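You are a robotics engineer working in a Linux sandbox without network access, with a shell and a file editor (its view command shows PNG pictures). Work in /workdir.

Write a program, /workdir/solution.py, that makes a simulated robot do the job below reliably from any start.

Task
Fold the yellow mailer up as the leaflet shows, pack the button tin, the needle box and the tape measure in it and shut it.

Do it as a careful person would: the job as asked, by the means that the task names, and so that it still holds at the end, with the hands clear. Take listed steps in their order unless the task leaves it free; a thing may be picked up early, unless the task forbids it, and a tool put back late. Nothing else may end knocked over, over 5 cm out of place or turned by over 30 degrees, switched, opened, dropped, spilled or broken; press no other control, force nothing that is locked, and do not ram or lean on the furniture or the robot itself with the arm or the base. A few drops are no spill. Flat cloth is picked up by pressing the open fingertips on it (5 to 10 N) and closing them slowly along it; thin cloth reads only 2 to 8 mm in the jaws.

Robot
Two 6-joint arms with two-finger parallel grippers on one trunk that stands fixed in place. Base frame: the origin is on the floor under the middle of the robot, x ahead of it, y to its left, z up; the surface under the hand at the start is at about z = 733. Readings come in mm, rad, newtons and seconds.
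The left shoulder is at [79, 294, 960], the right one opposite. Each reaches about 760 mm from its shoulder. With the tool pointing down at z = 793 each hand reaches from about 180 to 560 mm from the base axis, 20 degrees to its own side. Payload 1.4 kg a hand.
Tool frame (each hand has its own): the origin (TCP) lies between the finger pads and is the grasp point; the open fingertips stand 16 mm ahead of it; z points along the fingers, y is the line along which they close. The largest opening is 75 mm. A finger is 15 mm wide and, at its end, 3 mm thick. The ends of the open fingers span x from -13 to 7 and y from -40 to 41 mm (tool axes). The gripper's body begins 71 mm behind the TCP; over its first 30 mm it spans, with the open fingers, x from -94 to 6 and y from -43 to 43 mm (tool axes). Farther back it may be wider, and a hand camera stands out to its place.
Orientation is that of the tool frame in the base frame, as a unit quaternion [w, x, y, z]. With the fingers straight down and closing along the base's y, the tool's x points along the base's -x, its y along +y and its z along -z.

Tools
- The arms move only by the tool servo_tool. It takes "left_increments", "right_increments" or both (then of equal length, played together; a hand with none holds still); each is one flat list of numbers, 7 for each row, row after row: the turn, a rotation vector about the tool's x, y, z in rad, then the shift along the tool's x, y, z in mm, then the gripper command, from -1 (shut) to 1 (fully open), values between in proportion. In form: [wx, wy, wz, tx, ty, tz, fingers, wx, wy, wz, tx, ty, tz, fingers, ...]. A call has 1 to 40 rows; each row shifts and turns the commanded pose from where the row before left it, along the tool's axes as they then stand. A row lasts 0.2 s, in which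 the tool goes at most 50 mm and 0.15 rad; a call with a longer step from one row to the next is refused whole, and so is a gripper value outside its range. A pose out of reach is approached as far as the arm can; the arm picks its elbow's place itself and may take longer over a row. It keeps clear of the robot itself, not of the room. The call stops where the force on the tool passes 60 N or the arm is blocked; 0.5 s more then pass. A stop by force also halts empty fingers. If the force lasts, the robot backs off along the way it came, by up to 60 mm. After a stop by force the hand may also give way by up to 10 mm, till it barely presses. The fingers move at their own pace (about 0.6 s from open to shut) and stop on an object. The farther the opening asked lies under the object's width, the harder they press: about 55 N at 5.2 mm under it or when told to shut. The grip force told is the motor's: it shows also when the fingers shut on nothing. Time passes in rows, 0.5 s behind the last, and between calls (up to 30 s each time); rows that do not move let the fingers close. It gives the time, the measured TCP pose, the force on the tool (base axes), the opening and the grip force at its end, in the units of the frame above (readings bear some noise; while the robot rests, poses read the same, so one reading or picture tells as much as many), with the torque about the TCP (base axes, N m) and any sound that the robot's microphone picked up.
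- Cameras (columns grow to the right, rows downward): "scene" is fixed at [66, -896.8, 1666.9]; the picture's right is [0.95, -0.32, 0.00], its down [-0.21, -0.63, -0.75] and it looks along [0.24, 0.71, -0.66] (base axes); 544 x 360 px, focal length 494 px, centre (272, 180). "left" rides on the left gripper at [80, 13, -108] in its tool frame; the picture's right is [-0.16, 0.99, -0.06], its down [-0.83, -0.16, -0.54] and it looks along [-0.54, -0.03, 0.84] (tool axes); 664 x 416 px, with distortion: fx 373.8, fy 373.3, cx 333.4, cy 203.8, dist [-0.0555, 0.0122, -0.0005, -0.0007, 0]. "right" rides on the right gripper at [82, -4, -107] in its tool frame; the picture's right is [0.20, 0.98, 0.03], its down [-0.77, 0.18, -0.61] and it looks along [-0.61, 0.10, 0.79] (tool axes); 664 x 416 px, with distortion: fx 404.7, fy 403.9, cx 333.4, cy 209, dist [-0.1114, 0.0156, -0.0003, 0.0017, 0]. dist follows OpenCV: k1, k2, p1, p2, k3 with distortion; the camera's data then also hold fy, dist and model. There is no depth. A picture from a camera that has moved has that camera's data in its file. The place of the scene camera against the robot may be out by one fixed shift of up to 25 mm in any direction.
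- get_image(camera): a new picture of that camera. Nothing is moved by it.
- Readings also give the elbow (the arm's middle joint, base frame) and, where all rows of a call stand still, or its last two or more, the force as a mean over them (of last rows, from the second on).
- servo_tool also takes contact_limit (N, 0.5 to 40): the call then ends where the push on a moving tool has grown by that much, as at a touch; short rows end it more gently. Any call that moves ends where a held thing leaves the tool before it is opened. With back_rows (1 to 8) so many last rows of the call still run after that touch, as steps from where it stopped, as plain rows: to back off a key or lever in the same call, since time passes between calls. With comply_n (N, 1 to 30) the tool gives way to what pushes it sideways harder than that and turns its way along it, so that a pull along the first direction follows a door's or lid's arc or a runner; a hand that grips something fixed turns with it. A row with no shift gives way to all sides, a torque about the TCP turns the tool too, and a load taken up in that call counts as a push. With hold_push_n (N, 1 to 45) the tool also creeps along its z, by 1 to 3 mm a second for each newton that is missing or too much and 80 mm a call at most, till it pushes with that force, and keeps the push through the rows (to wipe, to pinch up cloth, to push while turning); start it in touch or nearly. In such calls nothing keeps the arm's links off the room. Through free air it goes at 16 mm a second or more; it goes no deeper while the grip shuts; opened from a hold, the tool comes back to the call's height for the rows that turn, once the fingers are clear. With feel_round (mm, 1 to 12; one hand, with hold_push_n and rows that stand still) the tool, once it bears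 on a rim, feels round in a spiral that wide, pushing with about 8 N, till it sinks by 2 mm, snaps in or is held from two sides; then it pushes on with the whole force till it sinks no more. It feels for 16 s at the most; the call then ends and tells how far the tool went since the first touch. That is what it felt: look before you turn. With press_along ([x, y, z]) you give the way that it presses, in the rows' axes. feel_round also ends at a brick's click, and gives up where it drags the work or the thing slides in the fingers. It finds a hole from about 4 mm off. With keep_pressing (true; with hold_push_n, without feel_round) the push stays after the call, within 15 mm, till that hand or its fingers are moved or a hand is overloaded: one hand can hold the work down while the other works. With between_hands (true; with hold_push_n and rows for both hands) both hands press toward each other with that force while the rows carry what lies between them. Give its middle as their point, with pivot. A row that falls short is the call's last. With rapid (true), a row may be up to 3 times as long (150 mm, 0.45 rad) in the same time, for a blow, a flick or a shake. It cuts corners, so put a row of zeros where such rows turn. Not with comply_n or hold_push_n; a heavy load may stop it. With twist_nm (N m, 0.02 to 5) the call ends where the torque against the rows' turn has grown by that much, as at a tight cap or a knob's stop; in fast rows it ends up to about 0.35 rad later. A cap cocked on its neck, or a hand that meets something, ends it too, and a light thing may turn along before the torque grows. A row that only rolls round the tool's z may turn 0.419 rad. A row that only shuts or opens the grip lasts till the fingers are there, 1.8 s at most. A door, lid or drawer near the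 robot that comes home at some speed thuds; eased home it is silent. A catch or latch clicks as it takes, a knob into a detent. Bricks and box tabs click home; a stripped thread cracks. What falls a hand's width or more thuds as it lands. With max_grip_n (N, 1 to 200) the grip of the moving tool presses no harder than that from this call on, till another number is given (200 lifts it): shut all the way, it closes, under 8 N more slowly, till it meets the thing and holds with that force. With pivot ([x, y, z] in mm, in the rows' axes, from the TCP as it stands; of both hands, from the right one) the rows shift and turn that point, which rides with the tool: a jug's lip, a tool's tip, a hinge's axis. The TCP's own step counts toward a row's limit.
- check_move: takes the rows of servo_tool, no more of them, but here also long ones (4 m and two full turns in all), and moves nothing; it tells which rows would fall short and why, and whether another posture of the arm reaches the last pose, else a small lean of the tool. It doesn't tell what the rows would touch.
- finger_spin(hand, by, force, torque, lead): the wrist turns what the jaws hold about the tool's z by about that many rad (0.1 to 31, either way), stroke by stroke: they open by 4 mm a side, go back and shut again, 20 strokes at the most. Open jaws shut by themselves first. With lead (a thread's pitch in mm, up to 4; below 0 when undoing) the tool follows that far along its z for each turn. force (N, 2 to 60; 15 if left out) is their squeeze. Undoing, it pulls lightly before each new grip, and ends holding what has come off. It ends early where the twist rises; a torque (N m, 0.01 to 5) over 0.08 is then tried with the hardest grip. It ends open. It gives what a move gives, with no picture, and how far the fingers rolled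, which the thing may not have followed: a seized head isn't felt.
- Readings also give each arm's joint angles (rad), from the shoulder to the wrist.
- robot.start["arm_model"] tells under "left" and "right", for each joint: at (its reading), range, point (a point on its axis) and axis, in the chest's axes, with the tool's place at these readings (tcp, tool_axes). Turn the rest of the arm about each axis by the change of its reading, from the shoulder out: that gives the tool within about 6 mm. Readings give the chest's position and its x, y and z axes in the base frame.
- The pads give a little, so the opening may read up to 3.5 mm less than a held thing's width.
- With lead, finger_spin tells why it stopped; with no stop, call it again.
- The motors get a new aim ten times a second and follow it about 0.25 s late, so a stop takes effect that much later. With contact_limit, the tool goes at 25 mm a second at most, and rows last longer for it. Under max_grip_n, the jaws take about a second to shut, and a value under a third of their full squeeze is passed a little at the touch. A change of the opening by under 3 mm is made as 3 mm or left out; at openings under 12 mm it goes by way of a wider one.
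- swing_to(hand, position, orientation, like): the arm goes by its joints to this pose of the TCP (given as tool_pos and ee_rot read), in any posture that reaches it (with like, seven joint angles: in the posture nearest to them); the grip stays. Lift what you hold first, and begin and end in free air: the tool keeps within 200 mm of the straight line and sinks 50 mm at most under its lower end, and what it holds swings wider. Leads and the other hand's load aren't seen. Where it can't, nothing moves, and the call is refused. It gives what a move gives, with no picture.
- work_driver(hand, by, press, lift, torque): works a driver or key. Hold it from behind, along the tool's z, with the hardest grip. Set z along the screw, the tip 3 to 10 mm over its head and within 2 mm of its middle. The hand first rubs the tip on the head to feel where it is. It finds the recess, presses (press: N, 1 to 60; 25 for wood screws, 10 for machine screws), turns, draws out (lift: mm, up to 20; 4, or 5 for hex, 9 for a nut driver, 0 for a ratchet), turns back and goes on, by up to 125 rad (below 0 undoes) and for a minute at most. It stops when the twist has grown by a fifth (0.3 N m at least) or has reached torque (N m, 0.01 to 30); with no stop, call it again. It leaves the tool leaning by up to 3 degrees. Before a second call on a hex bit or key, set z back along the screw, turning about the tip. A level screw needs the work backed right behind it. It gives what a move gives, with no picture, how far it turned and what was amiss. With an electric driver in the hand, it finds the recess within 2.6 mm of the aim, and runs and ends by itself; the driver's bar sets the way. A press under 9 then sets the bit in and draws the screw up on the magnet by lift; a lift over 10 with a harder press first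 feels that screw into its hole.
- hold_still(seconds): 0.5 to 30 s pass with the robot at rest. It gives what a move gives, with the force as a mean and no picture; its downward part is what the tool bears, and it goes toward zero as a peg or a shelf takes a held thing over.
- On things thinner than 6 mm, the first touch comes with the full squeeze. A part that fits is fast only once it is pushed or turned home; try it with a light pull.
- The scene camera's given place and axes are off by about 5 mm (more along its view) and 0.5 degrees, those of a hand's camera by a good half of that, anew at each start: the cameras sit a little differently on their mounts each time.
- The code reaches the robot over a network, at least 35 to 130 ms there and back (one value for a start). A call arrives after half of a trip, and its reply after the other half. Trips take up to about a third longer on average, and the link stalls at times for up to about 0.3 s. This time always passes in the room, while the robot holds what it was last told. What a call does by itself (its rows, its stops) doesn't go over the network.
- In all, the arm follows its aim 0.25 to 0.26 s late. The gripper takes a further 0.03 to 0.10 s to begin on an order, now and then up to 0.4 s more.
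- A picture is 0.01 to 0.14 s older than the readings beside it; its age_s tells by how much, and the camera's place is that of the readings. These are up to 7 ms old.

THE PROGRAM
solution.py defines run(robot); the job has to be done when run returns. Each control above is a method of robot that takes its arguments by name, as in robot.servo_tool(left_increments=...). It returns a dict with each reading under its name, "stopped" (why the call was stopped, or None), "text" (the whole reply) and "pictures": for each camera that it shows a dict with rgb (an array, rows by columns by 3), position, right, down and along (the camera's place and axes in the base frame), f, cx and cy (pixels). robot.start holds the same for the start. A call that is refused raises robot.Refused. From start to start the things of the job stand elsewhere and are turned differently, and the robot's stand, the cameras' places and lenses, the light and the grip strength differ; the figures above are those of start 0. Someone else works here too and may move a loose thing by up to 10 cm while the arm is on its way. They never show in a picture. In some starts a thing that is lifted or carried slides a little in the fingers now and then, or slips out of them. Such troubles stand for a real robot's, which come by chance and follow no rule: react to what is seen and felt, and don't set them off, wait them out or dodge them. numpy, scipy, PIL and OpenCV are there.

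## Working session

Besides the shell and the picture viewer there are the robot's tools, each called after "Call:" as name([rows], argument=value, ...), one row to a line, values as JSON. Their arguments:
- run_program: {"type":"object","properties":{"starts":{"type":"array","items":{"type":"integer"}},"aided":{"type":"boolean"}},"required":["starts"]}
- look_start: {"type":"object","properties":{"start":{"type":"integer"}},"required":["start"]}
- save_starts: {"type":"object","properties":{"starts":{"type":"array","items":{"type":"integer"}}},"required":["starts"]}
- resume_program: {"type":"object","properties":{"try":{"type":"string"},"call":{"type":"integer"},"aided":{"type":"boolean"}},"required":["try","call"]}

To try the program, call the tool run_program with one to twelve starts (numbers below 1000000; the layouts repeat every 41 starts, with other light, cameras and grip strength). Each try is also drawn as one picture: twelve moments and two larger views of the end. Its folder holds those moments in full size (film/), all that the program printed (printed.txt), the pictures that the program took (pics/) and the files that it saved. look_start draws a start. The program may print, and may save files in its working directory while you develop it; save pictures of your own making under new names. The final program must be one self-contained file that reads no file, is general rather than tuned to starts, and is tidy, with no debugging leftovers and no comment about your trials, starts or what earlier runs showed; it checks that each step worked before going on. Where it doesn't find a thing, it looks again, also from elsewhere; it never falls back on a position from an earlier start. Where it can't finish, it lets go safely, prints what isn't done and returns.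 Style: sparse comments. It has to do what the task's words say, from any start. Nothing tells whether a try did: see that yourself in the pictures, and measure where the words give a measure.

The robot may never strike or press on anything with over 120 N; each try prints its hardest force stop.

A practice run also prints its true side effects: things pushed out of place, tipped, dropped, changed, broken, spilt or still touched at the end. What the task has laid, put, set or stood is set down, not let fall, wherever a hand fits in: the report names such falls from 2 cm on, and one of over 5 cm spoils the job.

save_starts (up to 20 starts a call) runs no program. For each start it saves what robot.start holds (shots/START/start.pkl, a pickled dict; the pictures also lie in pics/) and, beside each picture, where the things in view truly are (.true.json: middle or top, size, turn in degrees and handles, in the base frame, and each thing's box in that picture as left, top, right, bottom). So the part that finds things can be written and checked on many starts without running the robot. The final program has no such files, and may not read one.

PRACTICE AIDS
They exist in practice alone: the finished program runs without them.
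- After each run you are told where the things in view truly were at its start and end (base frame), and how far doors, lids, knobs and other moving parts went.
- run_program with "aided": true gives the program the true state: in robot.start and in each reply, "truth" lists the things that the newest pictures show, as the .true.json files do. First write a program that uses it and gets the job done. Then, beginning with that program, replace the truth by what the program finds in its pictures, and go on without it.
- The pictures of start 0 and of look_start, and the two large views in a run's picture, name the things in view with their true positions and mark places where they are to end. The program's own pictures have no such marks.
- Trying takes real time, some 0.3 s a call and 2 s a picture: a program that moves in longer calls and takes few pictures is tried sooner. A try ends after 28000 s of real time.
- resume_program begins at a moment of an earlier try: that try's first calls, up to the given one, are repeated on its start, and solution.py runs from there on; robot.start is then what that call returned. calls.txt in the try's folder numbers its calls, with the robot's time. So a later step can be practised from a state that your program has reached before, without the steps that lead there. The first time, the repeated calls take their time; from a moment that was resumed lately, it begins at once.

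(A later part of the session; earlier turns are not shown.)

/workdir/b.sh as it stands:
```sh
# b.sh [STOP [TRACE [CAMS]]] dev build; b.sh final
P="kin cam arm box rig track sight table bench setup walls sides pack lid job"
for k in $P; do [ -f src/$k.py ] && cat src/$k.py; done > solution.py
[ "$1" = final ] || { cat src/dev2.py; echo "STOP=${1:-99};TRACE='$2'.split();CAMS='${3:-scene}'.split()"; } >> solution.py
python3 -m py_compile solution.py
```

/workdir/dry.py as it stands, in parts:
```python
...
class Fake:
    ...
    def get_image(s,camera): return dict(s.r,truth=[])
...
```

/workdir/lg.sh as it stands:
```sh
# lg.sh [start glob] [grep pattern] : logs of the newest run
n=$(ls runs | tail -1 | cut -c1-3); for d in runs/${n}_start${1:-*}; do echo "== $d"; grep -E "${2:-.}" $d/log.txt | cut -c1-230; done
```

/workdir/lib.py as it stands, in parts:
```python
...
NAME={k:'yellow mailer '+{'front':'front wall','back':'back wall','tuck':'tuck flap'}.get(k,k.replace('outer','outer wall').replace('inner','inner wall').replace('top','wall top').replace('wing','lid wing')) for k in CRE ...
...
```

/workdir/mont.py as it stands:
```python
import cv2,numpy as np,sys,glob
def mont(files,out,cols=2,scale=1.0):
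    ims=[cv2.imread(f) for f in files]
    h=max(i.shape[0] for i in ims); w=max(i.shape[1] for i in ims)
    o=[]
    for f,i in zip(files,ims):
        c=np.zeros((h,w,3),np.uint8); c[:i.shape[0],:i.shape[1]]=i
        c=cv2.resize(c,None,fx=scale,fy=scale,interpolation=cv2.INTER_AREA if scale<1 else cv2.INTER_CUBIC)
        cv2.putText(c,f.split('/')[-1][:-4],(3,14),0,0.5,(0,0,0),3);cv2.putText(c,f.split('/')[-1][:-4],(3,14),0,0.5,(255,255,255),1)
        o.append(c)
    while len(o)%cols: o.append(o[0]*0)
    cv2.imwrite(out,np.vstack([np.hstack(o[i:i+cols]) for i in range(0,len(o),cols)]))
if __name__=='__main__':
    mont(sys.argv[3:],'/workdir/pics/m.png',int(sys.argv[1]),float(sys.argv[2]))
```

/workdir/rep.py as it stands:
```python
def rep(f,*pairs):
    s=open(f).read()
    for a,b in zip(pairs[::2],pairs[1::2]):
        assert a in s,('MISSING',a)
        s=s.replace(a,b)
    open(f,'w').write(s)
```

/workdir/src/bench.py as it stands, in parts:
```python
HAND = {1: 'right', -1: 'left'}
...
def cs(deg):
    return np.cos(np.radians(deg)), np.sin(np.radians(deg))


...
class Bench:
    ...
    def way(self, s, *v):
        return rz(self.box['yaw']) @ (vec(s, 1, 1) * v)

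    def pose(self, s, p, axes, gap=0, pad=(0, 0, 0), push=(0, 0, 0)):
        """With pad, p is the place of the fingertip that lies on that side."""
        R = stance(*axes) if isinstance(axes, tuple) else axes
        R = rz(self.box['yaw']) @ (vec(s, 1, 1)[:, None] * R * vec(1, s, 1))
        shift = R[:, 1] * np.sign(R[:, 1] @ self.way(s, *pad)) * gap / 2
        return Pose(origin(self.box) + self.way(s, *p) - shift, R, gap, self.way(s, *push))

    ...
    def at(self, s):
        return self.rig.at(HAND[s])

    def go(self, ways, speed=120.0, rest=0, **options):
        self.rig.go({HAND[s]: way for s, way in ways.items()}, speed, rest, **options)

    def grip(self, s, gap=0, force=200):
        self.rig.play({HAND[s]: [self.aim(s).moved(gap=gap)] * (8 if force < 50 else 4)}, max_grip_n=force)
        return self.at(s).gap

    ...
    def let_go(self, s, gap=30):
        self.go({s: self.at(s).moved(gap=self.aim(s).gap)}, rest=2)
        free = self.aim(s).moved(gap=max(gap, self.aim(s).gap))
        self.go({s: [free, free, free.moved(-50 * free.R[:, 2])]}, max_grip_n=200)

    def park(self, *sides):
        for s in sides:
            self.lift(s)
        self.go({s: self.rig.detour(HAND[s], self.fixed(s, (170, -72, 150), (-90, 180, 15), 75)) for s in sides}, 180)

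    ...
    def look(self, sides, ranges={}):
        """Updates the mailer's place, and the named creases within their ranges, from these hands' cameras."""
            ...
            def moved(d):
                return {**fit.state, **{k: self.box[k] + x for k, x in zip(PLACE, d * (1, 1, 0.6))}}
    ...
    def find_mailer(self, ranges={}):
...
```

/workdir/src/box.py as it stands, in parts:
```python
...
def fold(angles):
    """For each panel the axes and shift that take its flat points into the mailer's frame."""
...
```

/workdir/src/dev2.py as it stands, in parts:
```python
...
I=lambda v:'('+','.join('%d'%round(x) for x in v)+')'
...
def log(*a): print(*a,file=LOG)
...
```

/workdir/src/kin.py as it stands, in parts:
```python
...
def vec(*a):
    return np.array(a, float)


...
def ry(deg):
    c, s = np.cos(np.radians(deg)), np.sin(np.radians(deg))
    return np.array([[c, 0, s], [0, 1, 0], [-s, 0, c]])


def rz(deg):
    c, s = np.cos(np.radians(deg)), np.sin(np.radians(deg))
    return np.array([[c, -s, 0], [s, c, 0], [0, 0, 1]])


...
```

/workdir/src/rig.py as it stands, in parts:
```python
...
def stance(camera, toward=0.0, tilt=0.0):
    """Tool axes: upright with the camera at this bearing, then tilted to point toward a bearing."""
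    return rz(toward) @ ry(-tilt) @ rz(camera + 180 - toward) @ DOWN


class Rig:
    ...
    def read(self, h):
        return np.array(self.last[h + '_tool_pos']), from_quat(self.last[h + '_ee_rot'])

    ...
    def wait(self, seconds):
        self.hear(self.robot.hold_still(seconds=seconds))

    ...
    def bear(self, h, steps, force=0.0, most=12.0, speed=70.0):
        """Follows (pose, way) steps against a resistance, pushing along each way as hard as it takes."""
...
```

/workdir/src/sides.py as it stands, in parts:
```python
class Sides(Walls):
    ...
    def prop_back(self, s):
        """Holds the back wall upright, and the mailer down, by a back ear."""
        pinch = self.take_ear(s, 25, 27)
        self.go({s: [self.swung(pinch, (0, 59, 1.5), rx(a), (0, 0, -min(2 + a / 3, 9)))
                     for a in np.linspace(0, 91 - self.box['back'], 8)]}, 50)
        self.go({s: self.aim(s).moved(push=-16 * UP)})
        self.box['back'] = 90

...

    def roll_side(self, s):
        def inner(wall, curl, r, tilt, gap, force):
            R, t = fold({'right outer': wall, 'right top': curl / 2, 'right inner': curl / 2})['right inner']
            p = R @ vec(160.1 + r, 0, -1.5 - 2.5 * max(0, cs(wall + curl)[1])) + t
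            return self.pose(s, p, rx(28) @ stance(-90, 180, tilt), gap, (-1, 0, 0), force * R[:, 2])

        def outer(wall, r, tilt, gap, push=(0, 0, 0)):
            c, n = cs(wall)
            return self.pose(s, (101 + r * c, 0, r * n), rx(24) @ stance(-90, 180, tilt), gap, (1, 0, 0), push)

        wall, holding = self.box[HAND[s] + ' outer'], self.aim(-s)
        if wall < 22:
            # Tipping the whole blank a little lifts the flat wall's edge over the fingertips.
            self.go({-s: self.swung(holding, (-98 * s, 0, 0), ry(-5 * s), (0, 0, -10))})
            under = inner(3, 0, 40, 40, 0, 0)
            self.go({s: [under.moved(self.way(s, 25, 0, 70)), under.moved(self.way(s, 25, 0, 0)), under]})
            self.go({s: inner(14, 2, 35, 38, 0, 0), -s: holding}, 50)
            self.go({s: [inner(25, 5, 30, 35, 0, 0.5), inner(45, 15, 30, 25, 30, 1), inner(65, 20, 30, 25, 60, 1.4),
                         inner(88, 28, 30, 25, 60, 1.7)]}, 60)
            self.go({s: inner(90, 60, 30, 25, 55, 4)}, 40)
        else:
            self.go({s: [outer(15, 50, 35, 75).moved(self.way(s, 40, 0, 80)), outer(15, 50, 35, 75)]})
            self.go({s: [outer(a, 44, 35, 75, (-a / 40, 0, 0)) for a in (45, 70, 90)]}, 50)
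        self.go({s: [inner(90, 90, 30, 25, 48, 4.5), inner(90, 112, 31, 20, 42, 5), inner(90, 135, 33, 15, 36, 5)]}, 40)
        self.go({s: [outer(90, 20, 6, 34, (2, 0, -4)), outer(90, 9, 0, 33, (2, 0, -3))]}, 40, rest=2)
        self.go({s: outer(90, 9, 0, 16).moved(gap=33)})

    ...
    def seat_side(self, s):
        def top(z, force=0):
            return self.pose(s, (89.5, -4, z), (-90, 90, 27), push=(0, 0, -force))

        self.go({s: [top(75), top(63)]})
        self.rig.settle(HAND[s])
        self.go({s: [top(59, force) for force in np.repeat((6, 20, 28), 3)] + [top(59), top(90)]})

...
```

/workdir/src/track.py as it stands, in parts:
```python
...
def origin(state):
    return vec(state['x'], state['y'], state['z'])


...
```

```bash
cd /workdir && sh lg.sh | sed 's/ box([-0-9,]*)//'
```

```text
== runs/075_start7
resumed /workdir/ck2/7_363.5_169.6_892.2_345.6_-85.5_808.7_691.5.pkl [363.4 169.7 892.3 345.5 -85.5 808.9 691.5]
 452  697s find_mailer 922 0.86: f=82 b=38~38 err(1,-1,-1) r e(-2,3,4) P(0,0,0) g74
 459  706s   prop_back+3: b=88 err(1,0,-1) tilt1 r e(-2,3,4) P(0,0,0) g74 l e(3,-3,1) P(0,0,-9) g2
 463  707s   prop_back+5: err(1,0,-1) r e(-2,3,4) P(0,0,0) g74 l e(4,-5,-2) P(0,0,-16) g2
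 465  709s fold_side 364 0.76: Ro=0~-0 Rt=-0~-0 Ri=0~-0 err(2,0,0) r e(-2,4,4) P(0,0,0) g74 l e(4,-5,-2) P(0,0,-16) g2
 469  712s   roll_side+13: Lo=5 err(2,-1,0) tilt5 r e(-2,4,4) P(0,0,0) g74 l e(2,-2,0) P(0,0,-10) g2
 473  715s   roll_side+15: err(2,-1,0) tilt5 l e(3,-1,0) P(0,0,-10) g2
 477  716s   roll_side+16: Ro=13 Rt=7 Ri=7 Lo=1 err(2,-1,0) r e(4,0,-4) P(0,0,0) g0 l e(5,-3,-1) P(0,0,-16) g2
 481  719s   roll_side+17: Ro=90 Rt=10 RbE=90 err(2,-1,0) r e(0,2,-1) P(-2,0,-1) g60 l e(5,-3,-1) P(0,0,-16) g2
 485  721s   roll_side+19: Rt=44 Ri=12 err(2,-1,0) r e(1,3,-1) P(-2,0,-3) g54 l e(5,-3,-1) P(0,0,-16) g2
 489  723s   roll_side+23: Rt=71 Ri=84 err(2,-1,0) r e(9,3,-3) P(4,0,-4) g37 l e(5,-3,-1) P(0,0,-16) g2
 493  725s   roll_side+24: Ri=96 err(2,-1,0) r e(8,-6,-4) P(2,0,-3) g34 l e(5,-3,-1) P(0,0,-16) g2
 497  726s   roll_side+25: Ro=88 Rt=68 Ri=90 err(2,-1,0) r e(-7,-5,-1) P(0,0,0) g34 l e(5,-3,-1) P(0,0,-16) g2
 503  731s   lock_side+8: Ri=108 err(2,-1,0) r e(-4,-3,-1) P(0,0,0) g15 l e(5,-3,-1) P(0,0,-16) g2
 508  737s   lock_side+10: Ri=112 err(2,-1,0) r e(-1,-3,-1) P(3,0,-24) g8 l e(5,-3,-1) P(0,0,-16) g2
 512  740s   lock_side+11: err(2,-1,0) l e(5,-3,-1) P(0,0,-16) g2
 517  743s   lock_side+8: Rt=65 Ri=109 err(2,-1,0) l e(5,-3,-1) P(0,0,-16) g2
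 522  749s   lock_side+10: Rt=68 Ri=112 err(2,-1,0) r e(-1,-5,-8) P(3,0,-24) g9 l e(5,-3,-1) P(0,0,-16) g2
 526  752s   lock_side+11: err(2,-1,0) l e(5,-3,-1) P(0,0,-16) g2
 531  755s   lock_side+8: Rt=63 err(2,-1,0) l e(6,-2,-1) P(0,0,-16) g2
 536  761s   lock_side+10: Ro=90 Rt=65 Ri=115 err(2,-1,0) r e(-1,-2,1) P(3,0,-24) g9 l e(5,-3,-1) P(0,0,-16) g2
 540  764s   lock_side+11: err(2,-1,0) l e(5,-3,-1) P(0,0,-16) g2
 546  771s fold_side 357 0.85: Ro=90~53 Rt=39~51 Ri=68~57 err(2,-2,0) r e(-3,2,2) P(0,0,0) g75 l e(5,-3,-1) P(0,0,-16) g2
 550  776s   roll_side+21: Ro=64 Rt=43 Ri=74 RbE=87 RfE=109 err(2,-2,0) r e(-8,0,6) P(0,0,0) g75 l e(5,-2,-1) P(0,0,-16) g2
 554  778s   roll_side+22: Ro=89 Rt=39 Ri=68 RfE=89 err(2,-2,0) r e(-3,2,0) P(-2,0,0) g75 l e(5,-2,-1) P(0,0,-16) g2
  ! 555 ['stopped in row 7 (right hand): the held thing left the tool; the commanded pose is now the measured one']
1542, in go
    f=sys._getframe(1);go0(j,*a,**k)
                       ~~~^^^^^^^^^^
  File "solution.py", line 889, in go
    self.rig.go({HAND[s]: way for s, way in ways.items()}, speed, rest, **options)
    ~~~~~~~~~~~^^^^^^^^^^^^^^^^^^^^^^^^^^^^^^^^^^^^^^^^^^^^^^^^^^^^^^^^^^^^^^^^^^^
  File "solution.py", line 388, in go
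    self.play({h: p[1:] + p[-1:] * rest for h, p in paths.items()}, **options)
    ~~~~~~~~~^^^^^^^^^^^^^^^^^^^^^^^^^^^^^^^^^^^^^^^^^^^^^^^^^^^^^^^^^^^^^^^^^
  File "solution.py", line 368, in play
    raise Trouble(str(why))
<run_path>.Trouble: a move was cut short: stopped in row 7 (right hand): the held thing left the tool; the commanded pose is now the measured one
 558  781s end: f=86 b=86 Rt=52 Ri=100 err(-6,3,-1) tilt3 l e(9,11,14) P(0,0,-16) g2
real 207s
```

```bash
cd /workdir && grep -A1 -E "hard|14|up|soft|^ *-?(8|16|24)|click" runs/051_start37/printed.txt | cut -c1-150 | head -60; ls runs/075_start7/pics | grep right.png | tr '\n' ' '
```

```text
up |  | box (0,0,2) -86 0 |
6 |  | box (0,0,2) -86 0 | r e(2,-1,3) F(-1,0,9) g0
89.6 81.2 98.0
20 | Rin=90 Rtop=90 | box (0,0,2) -86 0 | r e(3,-1,2) F(0,-1,22) g0
89.6 90.0 90.5
28 | Rin=87 Rtop=94 | box (0,0,2) -86 0 | r e(3,-3,-3) F(-2,0,26) g0
89.6 93.6 86.9
up |  | box (0,0,2) -86 0 |
CK seat(1, 2) 243
--
hard | Lin=107 Ltop=73 | box (0,1,3) -86 0 | l e(-1,-2,-2) F(2,1,0) g9
    55.8 8.6 89.8 73.4 106.8
14 | Lin=101 Ltop=78 | box (0,1,2) -86 0 | l e(-1,-2,-1) F(0,0,-2) g14
    0.0 13.7 89.6 78.2 100.9
up |  | box (0,0,2) -86 0 | l e(1,-1,0) F(2,2,-1) g14
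    0.3 13.7 89.6 78.8 100.3
soft | Ltop=80 | box (0,0,3) -86 0 | l e(2,-1,0) F(2,0,0) g9
    30.4 8.8 89.6 79.9 100.5
['heard: click, click']
-8 |  | box (0,0,2) -86 0 | l e(1,-1,-2) F(5,3,4) g9
    30.1 8.8 89.6 80.3 100.2
-16 |  | box (0,0,2) -86 0 | l e(3,-2,-2) F(5,2,11) g9
    29.8 8.8 89.6 80.3 100.1
-24 |  | box (0,0,2) -86 0 | l e(3,-3,-3) F(5,4,17) g9
    30.1 8.8 89.7 80.3 100.1
--
up |  | box (0,0,2) -86 0 |
6 |  | box (0,0,2) -86 0 | l e(-1,-1,2) F(-1,0,8) g0
89.6 93.1 87.4
20 | Lin=86 Ltop=95 | box (0,0,2) -86 0 | l e(1,-1,0) F(0,0,20) g0
89.6 93.1 87.4
28 |  | box (0,0,2) -86 0 | l e(0,-4,-5) F(0,2,26) g0
89.6 93.1 87.4
up |  | box (0,0,2) -86 0 |
CK seat(-1,) 304
502_right.png 510_right.png 514_right.png 516_right.png 520_right.png 524_right.png 528_right.png 532_right.png 536_right.png 540_right.png 544_right.png 548_right.png 554_right.png 559_right.png 563_right.png 568_right.png 573_right.png 577_right.png 582_right.png 587_right.png 591_right.png 597_right.png 601_right.png 605_right.png 608_right.png 
```

```bash
cd /workdir && cat crop.py; P=runs/075_start7/pics; python3 mont.py 3 0.7 $P/540_right.png $P/544_right.png $P/548_right.png $P/554_right.png $P/554_left.png $P/553_left.png $P/558_left.png $P/597_right.png 2>&1 | tail -1 || true; python3 mont.py 3 0.7 $P/540_right.png $P/548_right.png $P/554_right.png $P/559_right.png $P/558_left.png $P/597_right.png
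```

```text
import sys,cv2,numpy as np
# crop.py cols scale x0 y0 x1 y1 files
c=int(sys.argv[1]);s=float(sys.argv[2]);x0,y0,x1,y1=map(int,sys.argv[3:7])
I=[]
for f in sys.argv[7:]:
    im=cv2.resize(cv2.imread(f)[y0:y1,x0:x1],None,fx=s,fy=s,interpolation=cv2.INTER_CUBIC if s>1 else cv2.INTER_AREA)
    cv2.putText(im,f.split('/')[-1][:-4],(2,12),0,.4,(0,0,0),3);cv2.putText(im,f.split('/')[-1][:-4],(2,12),0,.4,(255,255,255),1);I.append(im)
while len(I)%c:I.append(I[0]*0)
cv2.imwrite('pics/m.png',np.vstack([np.hstack(I[i:i+c]) for i in range(0,len(I),c)]))
AttributeError: 'NoneType' object has no attribute 'shape'
```

View /workdir/pics/m.png

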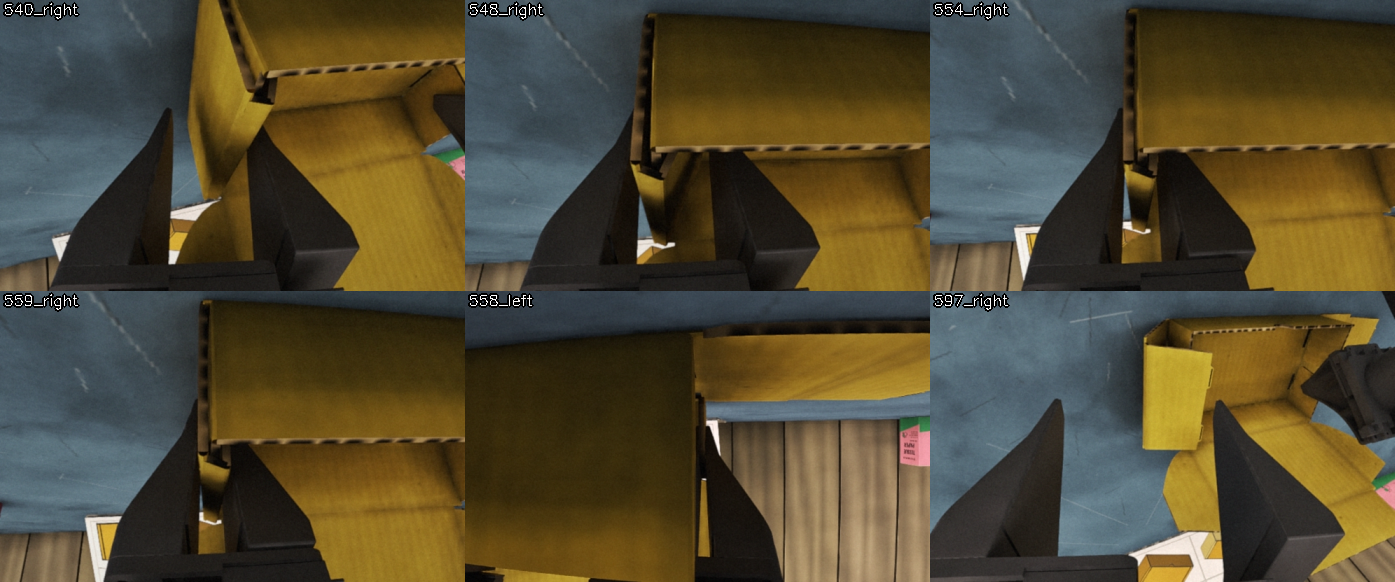

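```bash
cd /workdir; cp src/job.py src/job0.py; cat > src/job.py <<'E'


class Job(Sides):
    def tab(self,s,tag):
        h=HAND[s];r=self.rig.robot;r.get_image(camera='scene');o,t,i=(r.T[NAME[h+k]]['now'] for k in(' outer',' top',' inner'))
        c=lambda a:np.array(cs(a));p=(98.3,1.5)+55*c(o)+6.8*c(o+t)+56*c(o+t+i);a=self.at(s);M=rz(self.box['yaw'])
        log('%-10s o%.1f t%.1f i%.1f tab(%.2f,%.2f) g%.1f F%.1f'%(tag,o,t,i,*p,a.gap,self.rig.last[h+'_grasp_force']),I((a.p-origin(self.box))@M),'roll %.1f'%np.degrees(a.R[2,1]),'f%.0f'%r.T[NAME['front']]['now'],self.rig.clicks)
        return self.rig.clicks
    def ready(self,s):
        self.find_mailer({'back': (20, 95)});self.prop_back(-s);self.look([s]);self.roll_side(s)
    def test(self,s):
        def pinch(gap,z=16,roll=0,push=(0,0,0)): return self.pose(s,(95+roll*.4,-2,z),ry(-roll)@stance(-90,90,27),gap,push=push)
        self.tab(s,'rolled');self.grip(s,15);self.tab(s,'15');self.go({s:pinch(15)});self.tab(s,'up')
        for roll in range(0,17,2):
            self.go({s:[pinch(15,16,roll-k,(0,0,-6)) for k in(1.5,1,.5,0)]})
            if self.tab(s,'roll %d'%roll): break
        self.go({s:pinch(15)});self.tab(s,'back')
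        for F in(5,7,10):
            if self.rig.clicks: break
            self.grip(s,force=F);self.tab(s,'soft %d'%F)
            for D in(8,16,24): self.go({s:pinch(0,push=(0,0,-D))},rest=2);self.tab(s,'D %d'%D)
            self.go({s:self.at(s).moved(gap=0)},rest=2);self.grip(s,15);self.go({s:pinch(15)});self.tab(s,'open')
    def steps(self):
        return [(self.survey,)]*10+[(self.ready,1),(self.test,1)]
E
sh b.sh 11
```

```text
(no output)
```

Call:
resume_program(try="074_start7", call=447, aided=true)

```text
start 7: the program ran to its end; ended at 742 s after 48 calls; force stops 0; side effects: mk box left back ear is still touched; mk box right inner is still touched; picture: runs/076_start7/film.png
truly, at the start (base frame, mm): yellow mailer middle [553.0, -67.0, 728.0], turned 76.0 degrees; button tin middle [671.0, -401.0, 738.0], turned -22.0 degrees; yellow mailer inside top [549.0, -66.0, 729.0], turned 76.0 degrees; needle box middle [584.0, 292.0, 736.0], turned -95.0 degrees; tape measure middle [413.0, 263.0, 736.0], turned -35.0 degrees; yellow mailer right lid wing middle [411.0, 79.0, 728.0], turned to 0.0 degrees (shut 90.0, open 0.0); yellow mailer tuck flap middle [308.0, -5.0, 728.0], turned to -0.0 degrees (shut 90.0, open 0.0); yellow mailer lid middle [386.0, -25.0, 728.0], turned to -0.0 degrees (shut 90.0, open 0.0); yellow mailer right back ear middle [500.0, 71.0, 728.0], turned to 0.0 degrees (shut 90.0, open 0.0); yellow mailer back wall middle [469.0, -46.0, 728.0], turned to -0.0 degrees (shut 90.0, open 0.0); yellow mailer left lid wing middle [359.0, -128.0, 728.0], turned to 0.0 degrees (shut 90.0, open 0.0); yellow mailer right wall top middle [591.0, 85.0, 728.0], turned to 0.0 degrees (shut 90.0, open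 0.0); yellow mailer right outer wall middle [584.0, 55.0, 728.0], turned to -0.0 degrees (shut 90.0, open 0.0); yellow mailer right inner wall middle [599.0, 115.0, 728.0], turned to 0.0 degrees (shut 90.0, open 0.0); yellow mailer left inner wall middle [507.0, -248.0, 728.0], turned to 0.0 degrees (shut 90.0, open 0.0); yellow mailer left back ear middle [441.0, -163.0, 728.0], turned to 0.0 degrees (shut 90.0, open 0.0)
truly, at the end (base frame, mm): yellow mailer middle [413.0, -2.0, 732.0], turned -89.0 degrees; button tin middle [671.0, -401.0, 738.0], turned -22.0 degrees; needle box middle [419.0, 380.0, 736.0], turned 9.0 degrees; yellow mailer left back ear middle [445.0, 93.0, 760.0], turned to 90.8 degrees (shut 90.0, open 0.0); yellow mailer right front ear middle [376.0, -97.0, 761.0], turned to 89.8 degrees (shut 90.0, open 0.0); yellow mailer right outer wall middle [413.0, -100.0, 761.0], turned to 90.2 degrees (shut 90.0, open 0.0); yellow mailer right inner wall middle [412.0, -92.0, 764.0], turned to 117.6 degrees (shut 90.0, open 0.0); yellow mailer right wall top middle [411.0, -96.0, 790.0], turned to 59.2 degrees (shut 90.0, open 0.0); yellow mailer left outer wall middle [412.0, 124.0, 731.0], turned to 1.1 degrees (shut 90.0, open 0.0); yellow mailer left front ear middle [374.0, 91.0, 758.0], turned to 93.9 degrees (shut 90.0, open 0.0); yellow mailer left wall top middle [412.0, 155.0, 731.0], turned to -0.0 degrees (shut 90.0, open 0.0); yellow mailer left lid wing middle [471.0, 107.0, 847.0], turned to 0.0 degrees (shut 90.0, open 0.0); yellow mailer left inner wall middle [411.0, 185.0, 731.0], turned to 0.0 degrees (shut 90.0, open 0.0); yellow mailer front wall middle [349.0, -2.0, 756.0], turned to 82.5 degrees (shut 90.0, open 0.0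); yellow mailer back wall middle [472.0, -1.0, 762.0], turned to 87.7 degrees (shut 90.0, open 0.0); yellow mailer right lid wing middle [473.0, -107.0, 850.0], turned to 0.0 degrees (shut 90.0, open 0.0)
truly, parts that move: yellow mailer right lid wing turns from 90 (shut) to 0 (open) degrees: 0 at the start, 0 to 0 on the way, 0 at the end; yellow mailer tuck flap turns from 90 (shut) to 0 (open) degrees: -0 at the start, -0 to -0 on the way, -0 at the end; yellow mailer lid turns from 90 (shut) to 0 (open) degrees: -0 at the start, -1.1 to -0 on the way, -1.1 at the end; yellow mailer right back ear turns from 90 (shut) to 0 (open) degrees: 0 at the start, 0 to 90.1 on the way, 89.6 at the end; yellow mailer back wall turns from 90 (shut) to 0 (open) degrees: -0 at the start, -0 to 89.2 on the way, 87.7 at the end; yellow mailer left lid wing turns from 90 (shut) to 0 (open) degrees: 0 at the start, 0 to 0 on the way, 0 at the end; yellow mailer right wall top turns from 90 (shut) to 0 (open) degrees: 0 at the start, 0 to 67.7 on the way, 59.2 at the end; yellow mailer right outer wall turns from 90 (shut) to 0 (open) degrees: -0 at the start, -0 to 90.5 on the way, 90.2 at the end
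```

```bash
cd /workdir && sh lg.sh | sed 's/ box([-0-9,]*)//'
```

```text
== runs/076_start7
resumed /workdir/ck2/7_363.5_169.6_892.2_345.6_-85.5_808.7_691.5.pkl [363.4 169.7 892.3 345.5 -85.5 808.9 691.5]
 452  697s find_mailer 935 0.87: f=82 b=38~38 err(1,-1,-1) r e(-2,3,2) P(0,0,0) g74
 459  708s ready 347 0.74: b=89 err(0,-1,0) r e(-3,3,2) P(0,0,0) g74 l e(4,-3,-3) P(0,0,-16) g2
 468  723s ready: err(0,-1,0) r e(-8,-5,-1) P(0,0,0) g34 l e(2,-2,-4) P(0,0,-16) g2
CK 10 ready 1 call 468
rolled     o88.3 t62.5 i94.5 tab(70.60,8.92) g33.8 F0.7 (85,-5,8) roll 1.1 f83 0
15         o89.6 t64.3 i109.2 tab(85.85,3.90) g15.2 F1.7 (90,-5,8) roll 0.0 f83 0
up         o89.6 t62.9 i109.9 tab(85.25,4.13) g15.0 F1.7 (89,-5,15) roll 0.9 f83 0
roll 0     o90.2 t63.2 i115.1 tab(90.56,3.56) g15.0 F0.5 (93,-12,6) roll 0.4 f83 0
roll 2     o90.2 t63.0 i115.9 tab(91.16,3.57) g15.0 F0.1 (94,-13,6) roll -1.6 f83 0
roll 4     o90.3 t62.9 i116.1 tab(91.26,3.57) g15.0 F0.7 (95,-13,6) roll -3.0 f83 0
roll 6     o90.3 t62.9 i116.5 tab(91.65,3.57) g15.0 F0.3 (95,-13,6) roll -5.1 f83 0
roll 8     o90.3 t62.8 i116.8 tab(91.85,3.58) g15.0 F0.5 (95,-14,6) roll -7.1 f83 0
roll 10    o90.4 t62.8 i116.9 tab(91.94,3.56) g15.2 F1.6 (95,-13,6) roll -8.5 f83 0
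roll 12    o90.4 t62.7 i116.9 tab(91.85,3.58) g15.9 F5.2 (94,-14,6) roll -9.9 f83 0
roll 14    o90.4 t62.7 i117.0 tab(91.95,3.58) g16.6 F9.6 (95,-14,7) roll -11.3 f83 0
roll 16    o90.5 t62.6 i117.1 tab(91.95,3.57) g17.2 F19.9 (95,-14,7) roll -12.4 f83 0
  ! 492 ['stopped in row 3 (right hand): the held thing left the tool; the commanded pose is now the measured one']
1559, in go
    f=sys._getframe(1);go0(j,*a,**k)
                       ~~~^^^^^^^^^^
  File "solution.py", line 889, in go
    self.rig.go({HAND[s]: way for s, way in ways.items()}, speed, rest, **options)
    ~~~~~~~~~~~^^^^^^^^^^^^^^^^^^^^^^^^^^^^^^^^^^^^^^^^^^^^^^^^^^^^^^^^^^^^^^^^^^^
  File "solution.py", line 388, in go
    self.play({h: p[1:] + p[-1:] * rest for h, p in paths.items()}, **options)
    ~~~~~~~~~^^^^^^^^^^^^^^^^^^^^^^^^^^^^^^^^^^^^^^^^^^^^^^^^^^^^^^^^^^^^^^^^^
  File "solution.py", line 368, in play
    raise Trouble(str(why))
<run_path>.Trouble: a move was cut short: stopped in row 3 (right hand): the held thing left the tool; the commanded pose is now the measured one
 495  741s end: Ro=90 Rt=59 Ri=116 RbE=90 err(-5,-2,0) tilt3 l e(3,10,10) P(0,0,-16) g2
real 103s
```

```bash
cd /workdir; python3 - <<'E'
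from rep import rep
rep('src/sides.py','''        def inner(wall, curl, r, tilt, gap, force):
            R, t = fold({'right outer': wall, 'right top': curl / 2, 'right inner': curl / 2})['right inner']''','''        def inner(wall, curl, r, tilt, gap, force=0):
            R, t = fold({'right outer': wall, 'right top': 0.75 * curl, 'right inner': 0.25 * curl})['right inner']''',
"def roll_side(self, s):","def roll_side(self, s, most=125):",
'''inner(45, 15, 30, 25, 30, 1), inner(65, 20, 30, 25, 60, 1.4),
                         inner(88, 28, 30, 25, 60, 1.7)]}, 60)
            self.go({s: inner(90, 60, 30, 25, 55, 4)}, 40)
''','''inner(45, 12, 24, 25, 30, 1), inner(65, 15, 16, 25, 50, 1.4),
                         inner(90, 20, 10, 25, 50, 1.7)]}, 60)
''','''        self.go({s: [inner(90, 90, 30, 25, 48, 4.5), inner(90, 112, 31, 20, 42, 5), inner(90, 135, 33, 15, 36, 5)]}, 40)
''','''        self.tab(s,'up')
        # A push close to the creases bends the outer one most, and its spring later drives the tabs down.
        self.rig.bear(HAND[s], [(inner(90, a, 13, 20, 44), self.way(s, *ry(-min(a, 90)) @ vec(-1, 0, 0)))
                                for a in np.linspace(40, most, 6)], 4, 13, 40)
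        self.tab(s,'bent')
        self.rig.wait(4)
        self.tab(s,'held')
        self.go({s: inner(90, 135, 33, 15, 36, 4)}, 40)
        self.tab(s,'135')
''',"under = inner(3, 0, 40, 40, 0, 0)","under = inner(3, 0, 40, 40, 0)","inner(14, 2, 35, 38, 0, 0)","inner(14, 2, 35, 38, 0)")
s=open('src/job.py').read();a=s.index('    def test');b=s.index('    def steps')
open('src/job.py','w').write(s[:a]+'''    def test(self,s):
        self.tab(s,'rolled');self.grip(s);self.tab(s,'hard');self.grip(s,14);self.tab(s,'14');self.grip(s,35);self.tab(s,'35')
        self.let_go(s,35);self.park(s);self.tab(s,'free');self.look([s],{HAND[s]+k:(0,110) for k in(' outer',' top',' inner')})
        self.seat_side(s);self.tab(s,'seated')
'''+s[b:])
E
sh b.sh 11
```

```text
(no output)
```

Call:
resume_program(try="074_start7", call=447, aided=true)

```text
start 7: the program ran to its end; ended at 757 s after 53 calls; force stops 0; side effects: mk box left back ear is still touched; picture: runs/077_start7/film.png
truly, at the start (base frame, mm): yellow mailer middle [553.0, -67.0, 728.0], turned 76.0 degrees; button tin middle [671.0, -401.0, 738.0], turned -22.0 degrees; yellow mailer inside top [549.0, -66.0, 729.0], turned 76.0 degrees; needle box middle [584.0, 292.0, 736.0], turned -95.0 degrees; tape measure middle [413.0, 263.0, 736.0], turned -35.0 degrees; yellow mailer right lid wing middle [411.0, 79.0, 728.0], turned to 0.0 degrees (shut 90.0, open 0.0); yellow mailer tuck flap middle [308.0, -5.0, 728.0], turned to -0.0 degrees (shut 90.0, open 0.0); yellow mailer lid middle [386.0, -25.0, 728.0], turned to -0.0 degrees (shut 90.0, open 0.0); yellow mailer right back ear middle [500.0, 71.0, 728.0], turned to 0.0 degrees (shut 90.0, open 0.0); yellow mailer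 back wall middle [469.0, -46.0, 728.0], turned to -0.0 degrees (shut 90.0, open 0.0); yellow mailer left lid wing middle [359.0, -128.0, 728.0], turned to 0.0 degrees (shut 90.0, open 0.0); yellow mailer right wall top middle [591.0, 85.0, 728.0], turned to 0.0 degrees (shut 90.0, open 0.0); yellow mailer right outer wall middle [584.0, 55.0, 728.0], turned to -0.0 degrees (shut 90.0, open 0.0); yellow mailer right inner wall middle [599.0, 115.0, 728.0], turned to 0.0 degrees (shut 90.0, open 0.0); yellow mailer left inner wall middle [507.0, -248.0, 728.0], turned to 0.0 degrees (shut 90.0, open 0.0); yellow mailer left back ear middle [441.0, -163.0, 728.0], turned to 0.0 degrees (shut 90.0, open 0.0)
truly, at the end (base frame, mm): yellow mailer middle [409.0, -3.0, 728.0], turned -89.0 degrees; button tin middle [671.0, -401.0, 738.0], turned -22.0 degrees; yellow mailer inside top [413.0, -3.0, 729.0], turned -89.0 degrees; needle box middle [419.0, 380.0, 736.0], turned 9.0 degrees; yellow mailer left back ear middle [441.0, 92.0, 754.0], turned to 89.5 degrees (shut 90.0, open 0.0); yellow mailer left outer wall middle [407.0, 123.0, 728.0], turned to 0.9 degrees (shut 90.0, open 0.0); yellow mailer right wall top middle [410.0, -99.0, 783.0], turned to 95.0 degrees (shut 90.0, open 0.0); yellow mailer left front ear middle [374.0, 89.0, 755.0], turned to 93.9 degrees (shut 90.0, open 0.0); yellow mailer left wall top middle [407.0, 153.0, 729.0], turned to -0.0 degrees (shut 90.0, open 0.0); yellow mailer right lid wing middle [470.0, -110.0, 842.0], turned to 0.0 degrees (shut 90.0, open 0.0); yellow mailer right inner wall middle [409.0, -95.0, 755.0], turned to 85.5 degrees (shut 90.0, open 0.0); yellow mailer right outer wall middle [410.0, -102.0, 756.0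], turned to 89.5 degrees (shut 90.0, open 0.0); yellow mailer right front ear middle [376.0, -99.0, 755.0], turned to 89.5 degrees (shut 90.0, open 0.0); yellow mailer right back ear middle [443.0, -98.0, 754.0], turned to 89.5 degrees (shut 90.0, open 0.0); yellow mailer left lid wing middle [468.0, 104.0, 842.0], turned to 0.0 degrees (shut 90.0, open 0.0); yellow mailer left inner wall middle [407.0, 184.0, 729.0], turned to 0.0 degrees (shut 90.0, open 0.0)
truly, parts that move: yellow mailer right lid wing turns from 90 (shut) to 0 (open) degrees: 0 at the start, 0 to 0 on the way, 0 at the end; yellow mailer tuck flap turns from 90 (shut) to 0 (open) degrees: -0 at the start, -0 to -0 on the way, -0 at the end; yellow mailer lid turns from 90 (shut) to 0 (open) degrees: -0 at the start, -1.1 to -0 on the way, -1 at the end; yellow mailer right back ear turns from 90 (shut) to 0 (open) degrees: 0 at the start, 0 to 90.1 on the way, 89.5 at the end; yellow mailer back wall turns from 90 (shut) to 0 (open) degrees: -0 at the start, -0 to 89.4 on the way, 89.4 at the end; yellow mailer left lid wing turns from 90 (shut) to 0 (open) degrees: 0 at the start, 0 to 0 on the way, 0 at the end; yellow mailer right wall top turns from 90 (shut) to 0 (open) degrees: 0 at the start, -0.1 to 95.3 on the way, 95 at the end; yellow mailer right outer wall turns from 90 (shut) to 0 (open) degrees: -0 at the start, -0 to 90.5 on the way, 89.5 at the end
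```

```bash
cd /workdir && sh lg.sh | sed 's/ box([-0-9,]*)//'
```

```text
== runs/077_start7
resumed /workdir/ck2/7_363.5_169.6_892.2_345.6_-85.5_808.7_691.5.pkl [363.4 169.7 892.3 345.5 -85.5 808.9 691.5]
 452  697s find_mailer 935 0.87: f=82 b=38~38 err(1,-1,-1) r e(-2,3,2) P(0,0,0) g74
 459  708s ready 349 0.74: b=89 err(1,0,0) r e(-3,3,2) P(0,0,0) g74 l e(4,-4,-2) P(0,0,-16) g2
up         o88.8 t20.0 i5.5 tab(74.22,113.96) g50.4 F0.0 (116,10,67) roll 22.0 f82 0
      bear 3.0
bent       o88.9 t94.4 i63.2 tab(70.24,4.74) g44.4 F0.8 (101,-8,29) roll 17.2 f82 0
held       o88.8 t94.4 i63.1 tab(70.15,4.83) g44.4 F1.0 (102,-8,29) roll 17.2 f82 0
135        o88.8 t95.0 i63.5 tab(71.06,4.38) g35.9 F1.0 (94,-5,22) roll 11.4 f82 0
 482  734s ready: Ro=89 Rt=95 Ri=64 RbE=90 err(1,-1,-1) r e(-10,-4,-1) P(0,0,0) g33 l e(5,-2,-1) P(0,0,-16) g2
CK 10 ready 1 call 482
rolled     o88.7 t94.5 i59.4 tab(66.99,6.39) g32.9 F0.3 (83,-4,8) roll 1.5 f85 0
  ! 484 ['heard: click, click']
hard       o89.7 t82.4 i98.1 tab(92.05,1.43) g8.5 F51.3 (93,-5,8) roll -0.1 f85 2
14         o89.5 t82.2 i97.0 tab(90.78,1.49) g14.5 F0.1 (93,-5,8) roll -0.0 f85 2
35         o89.5 t82.2 i97.0 tab(90.78,1.49) g35.4 F0.1 (92,-4,9) roll 0.2 f85 2
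free       o89.5 t82.2 i97.0 tab(90.78,1.49) g75.0 F0.1 (169,-66,154) roll 15.0 f88 2
 496  746s test 387 0.81: f=88 Ro=90~89 Rt=82~100 Ri=97~89 err(2,0,-1) r e(0,3,3) P(0,0,0) g75 l e(5,-2,-1) P(0,0,-16) g2
seated     o89.5 t95.0 i85.5 tab(92.00,-0.04) g0.0 F36.1 (88,-2,93) roll -0.0 f88 2
 500  757s test: Rt=95 Ri=86 err(2,0,-1) l e(5,-2,-1) P(0,0,-16) g2
CK 11 test 1 call 500
real 132s
```

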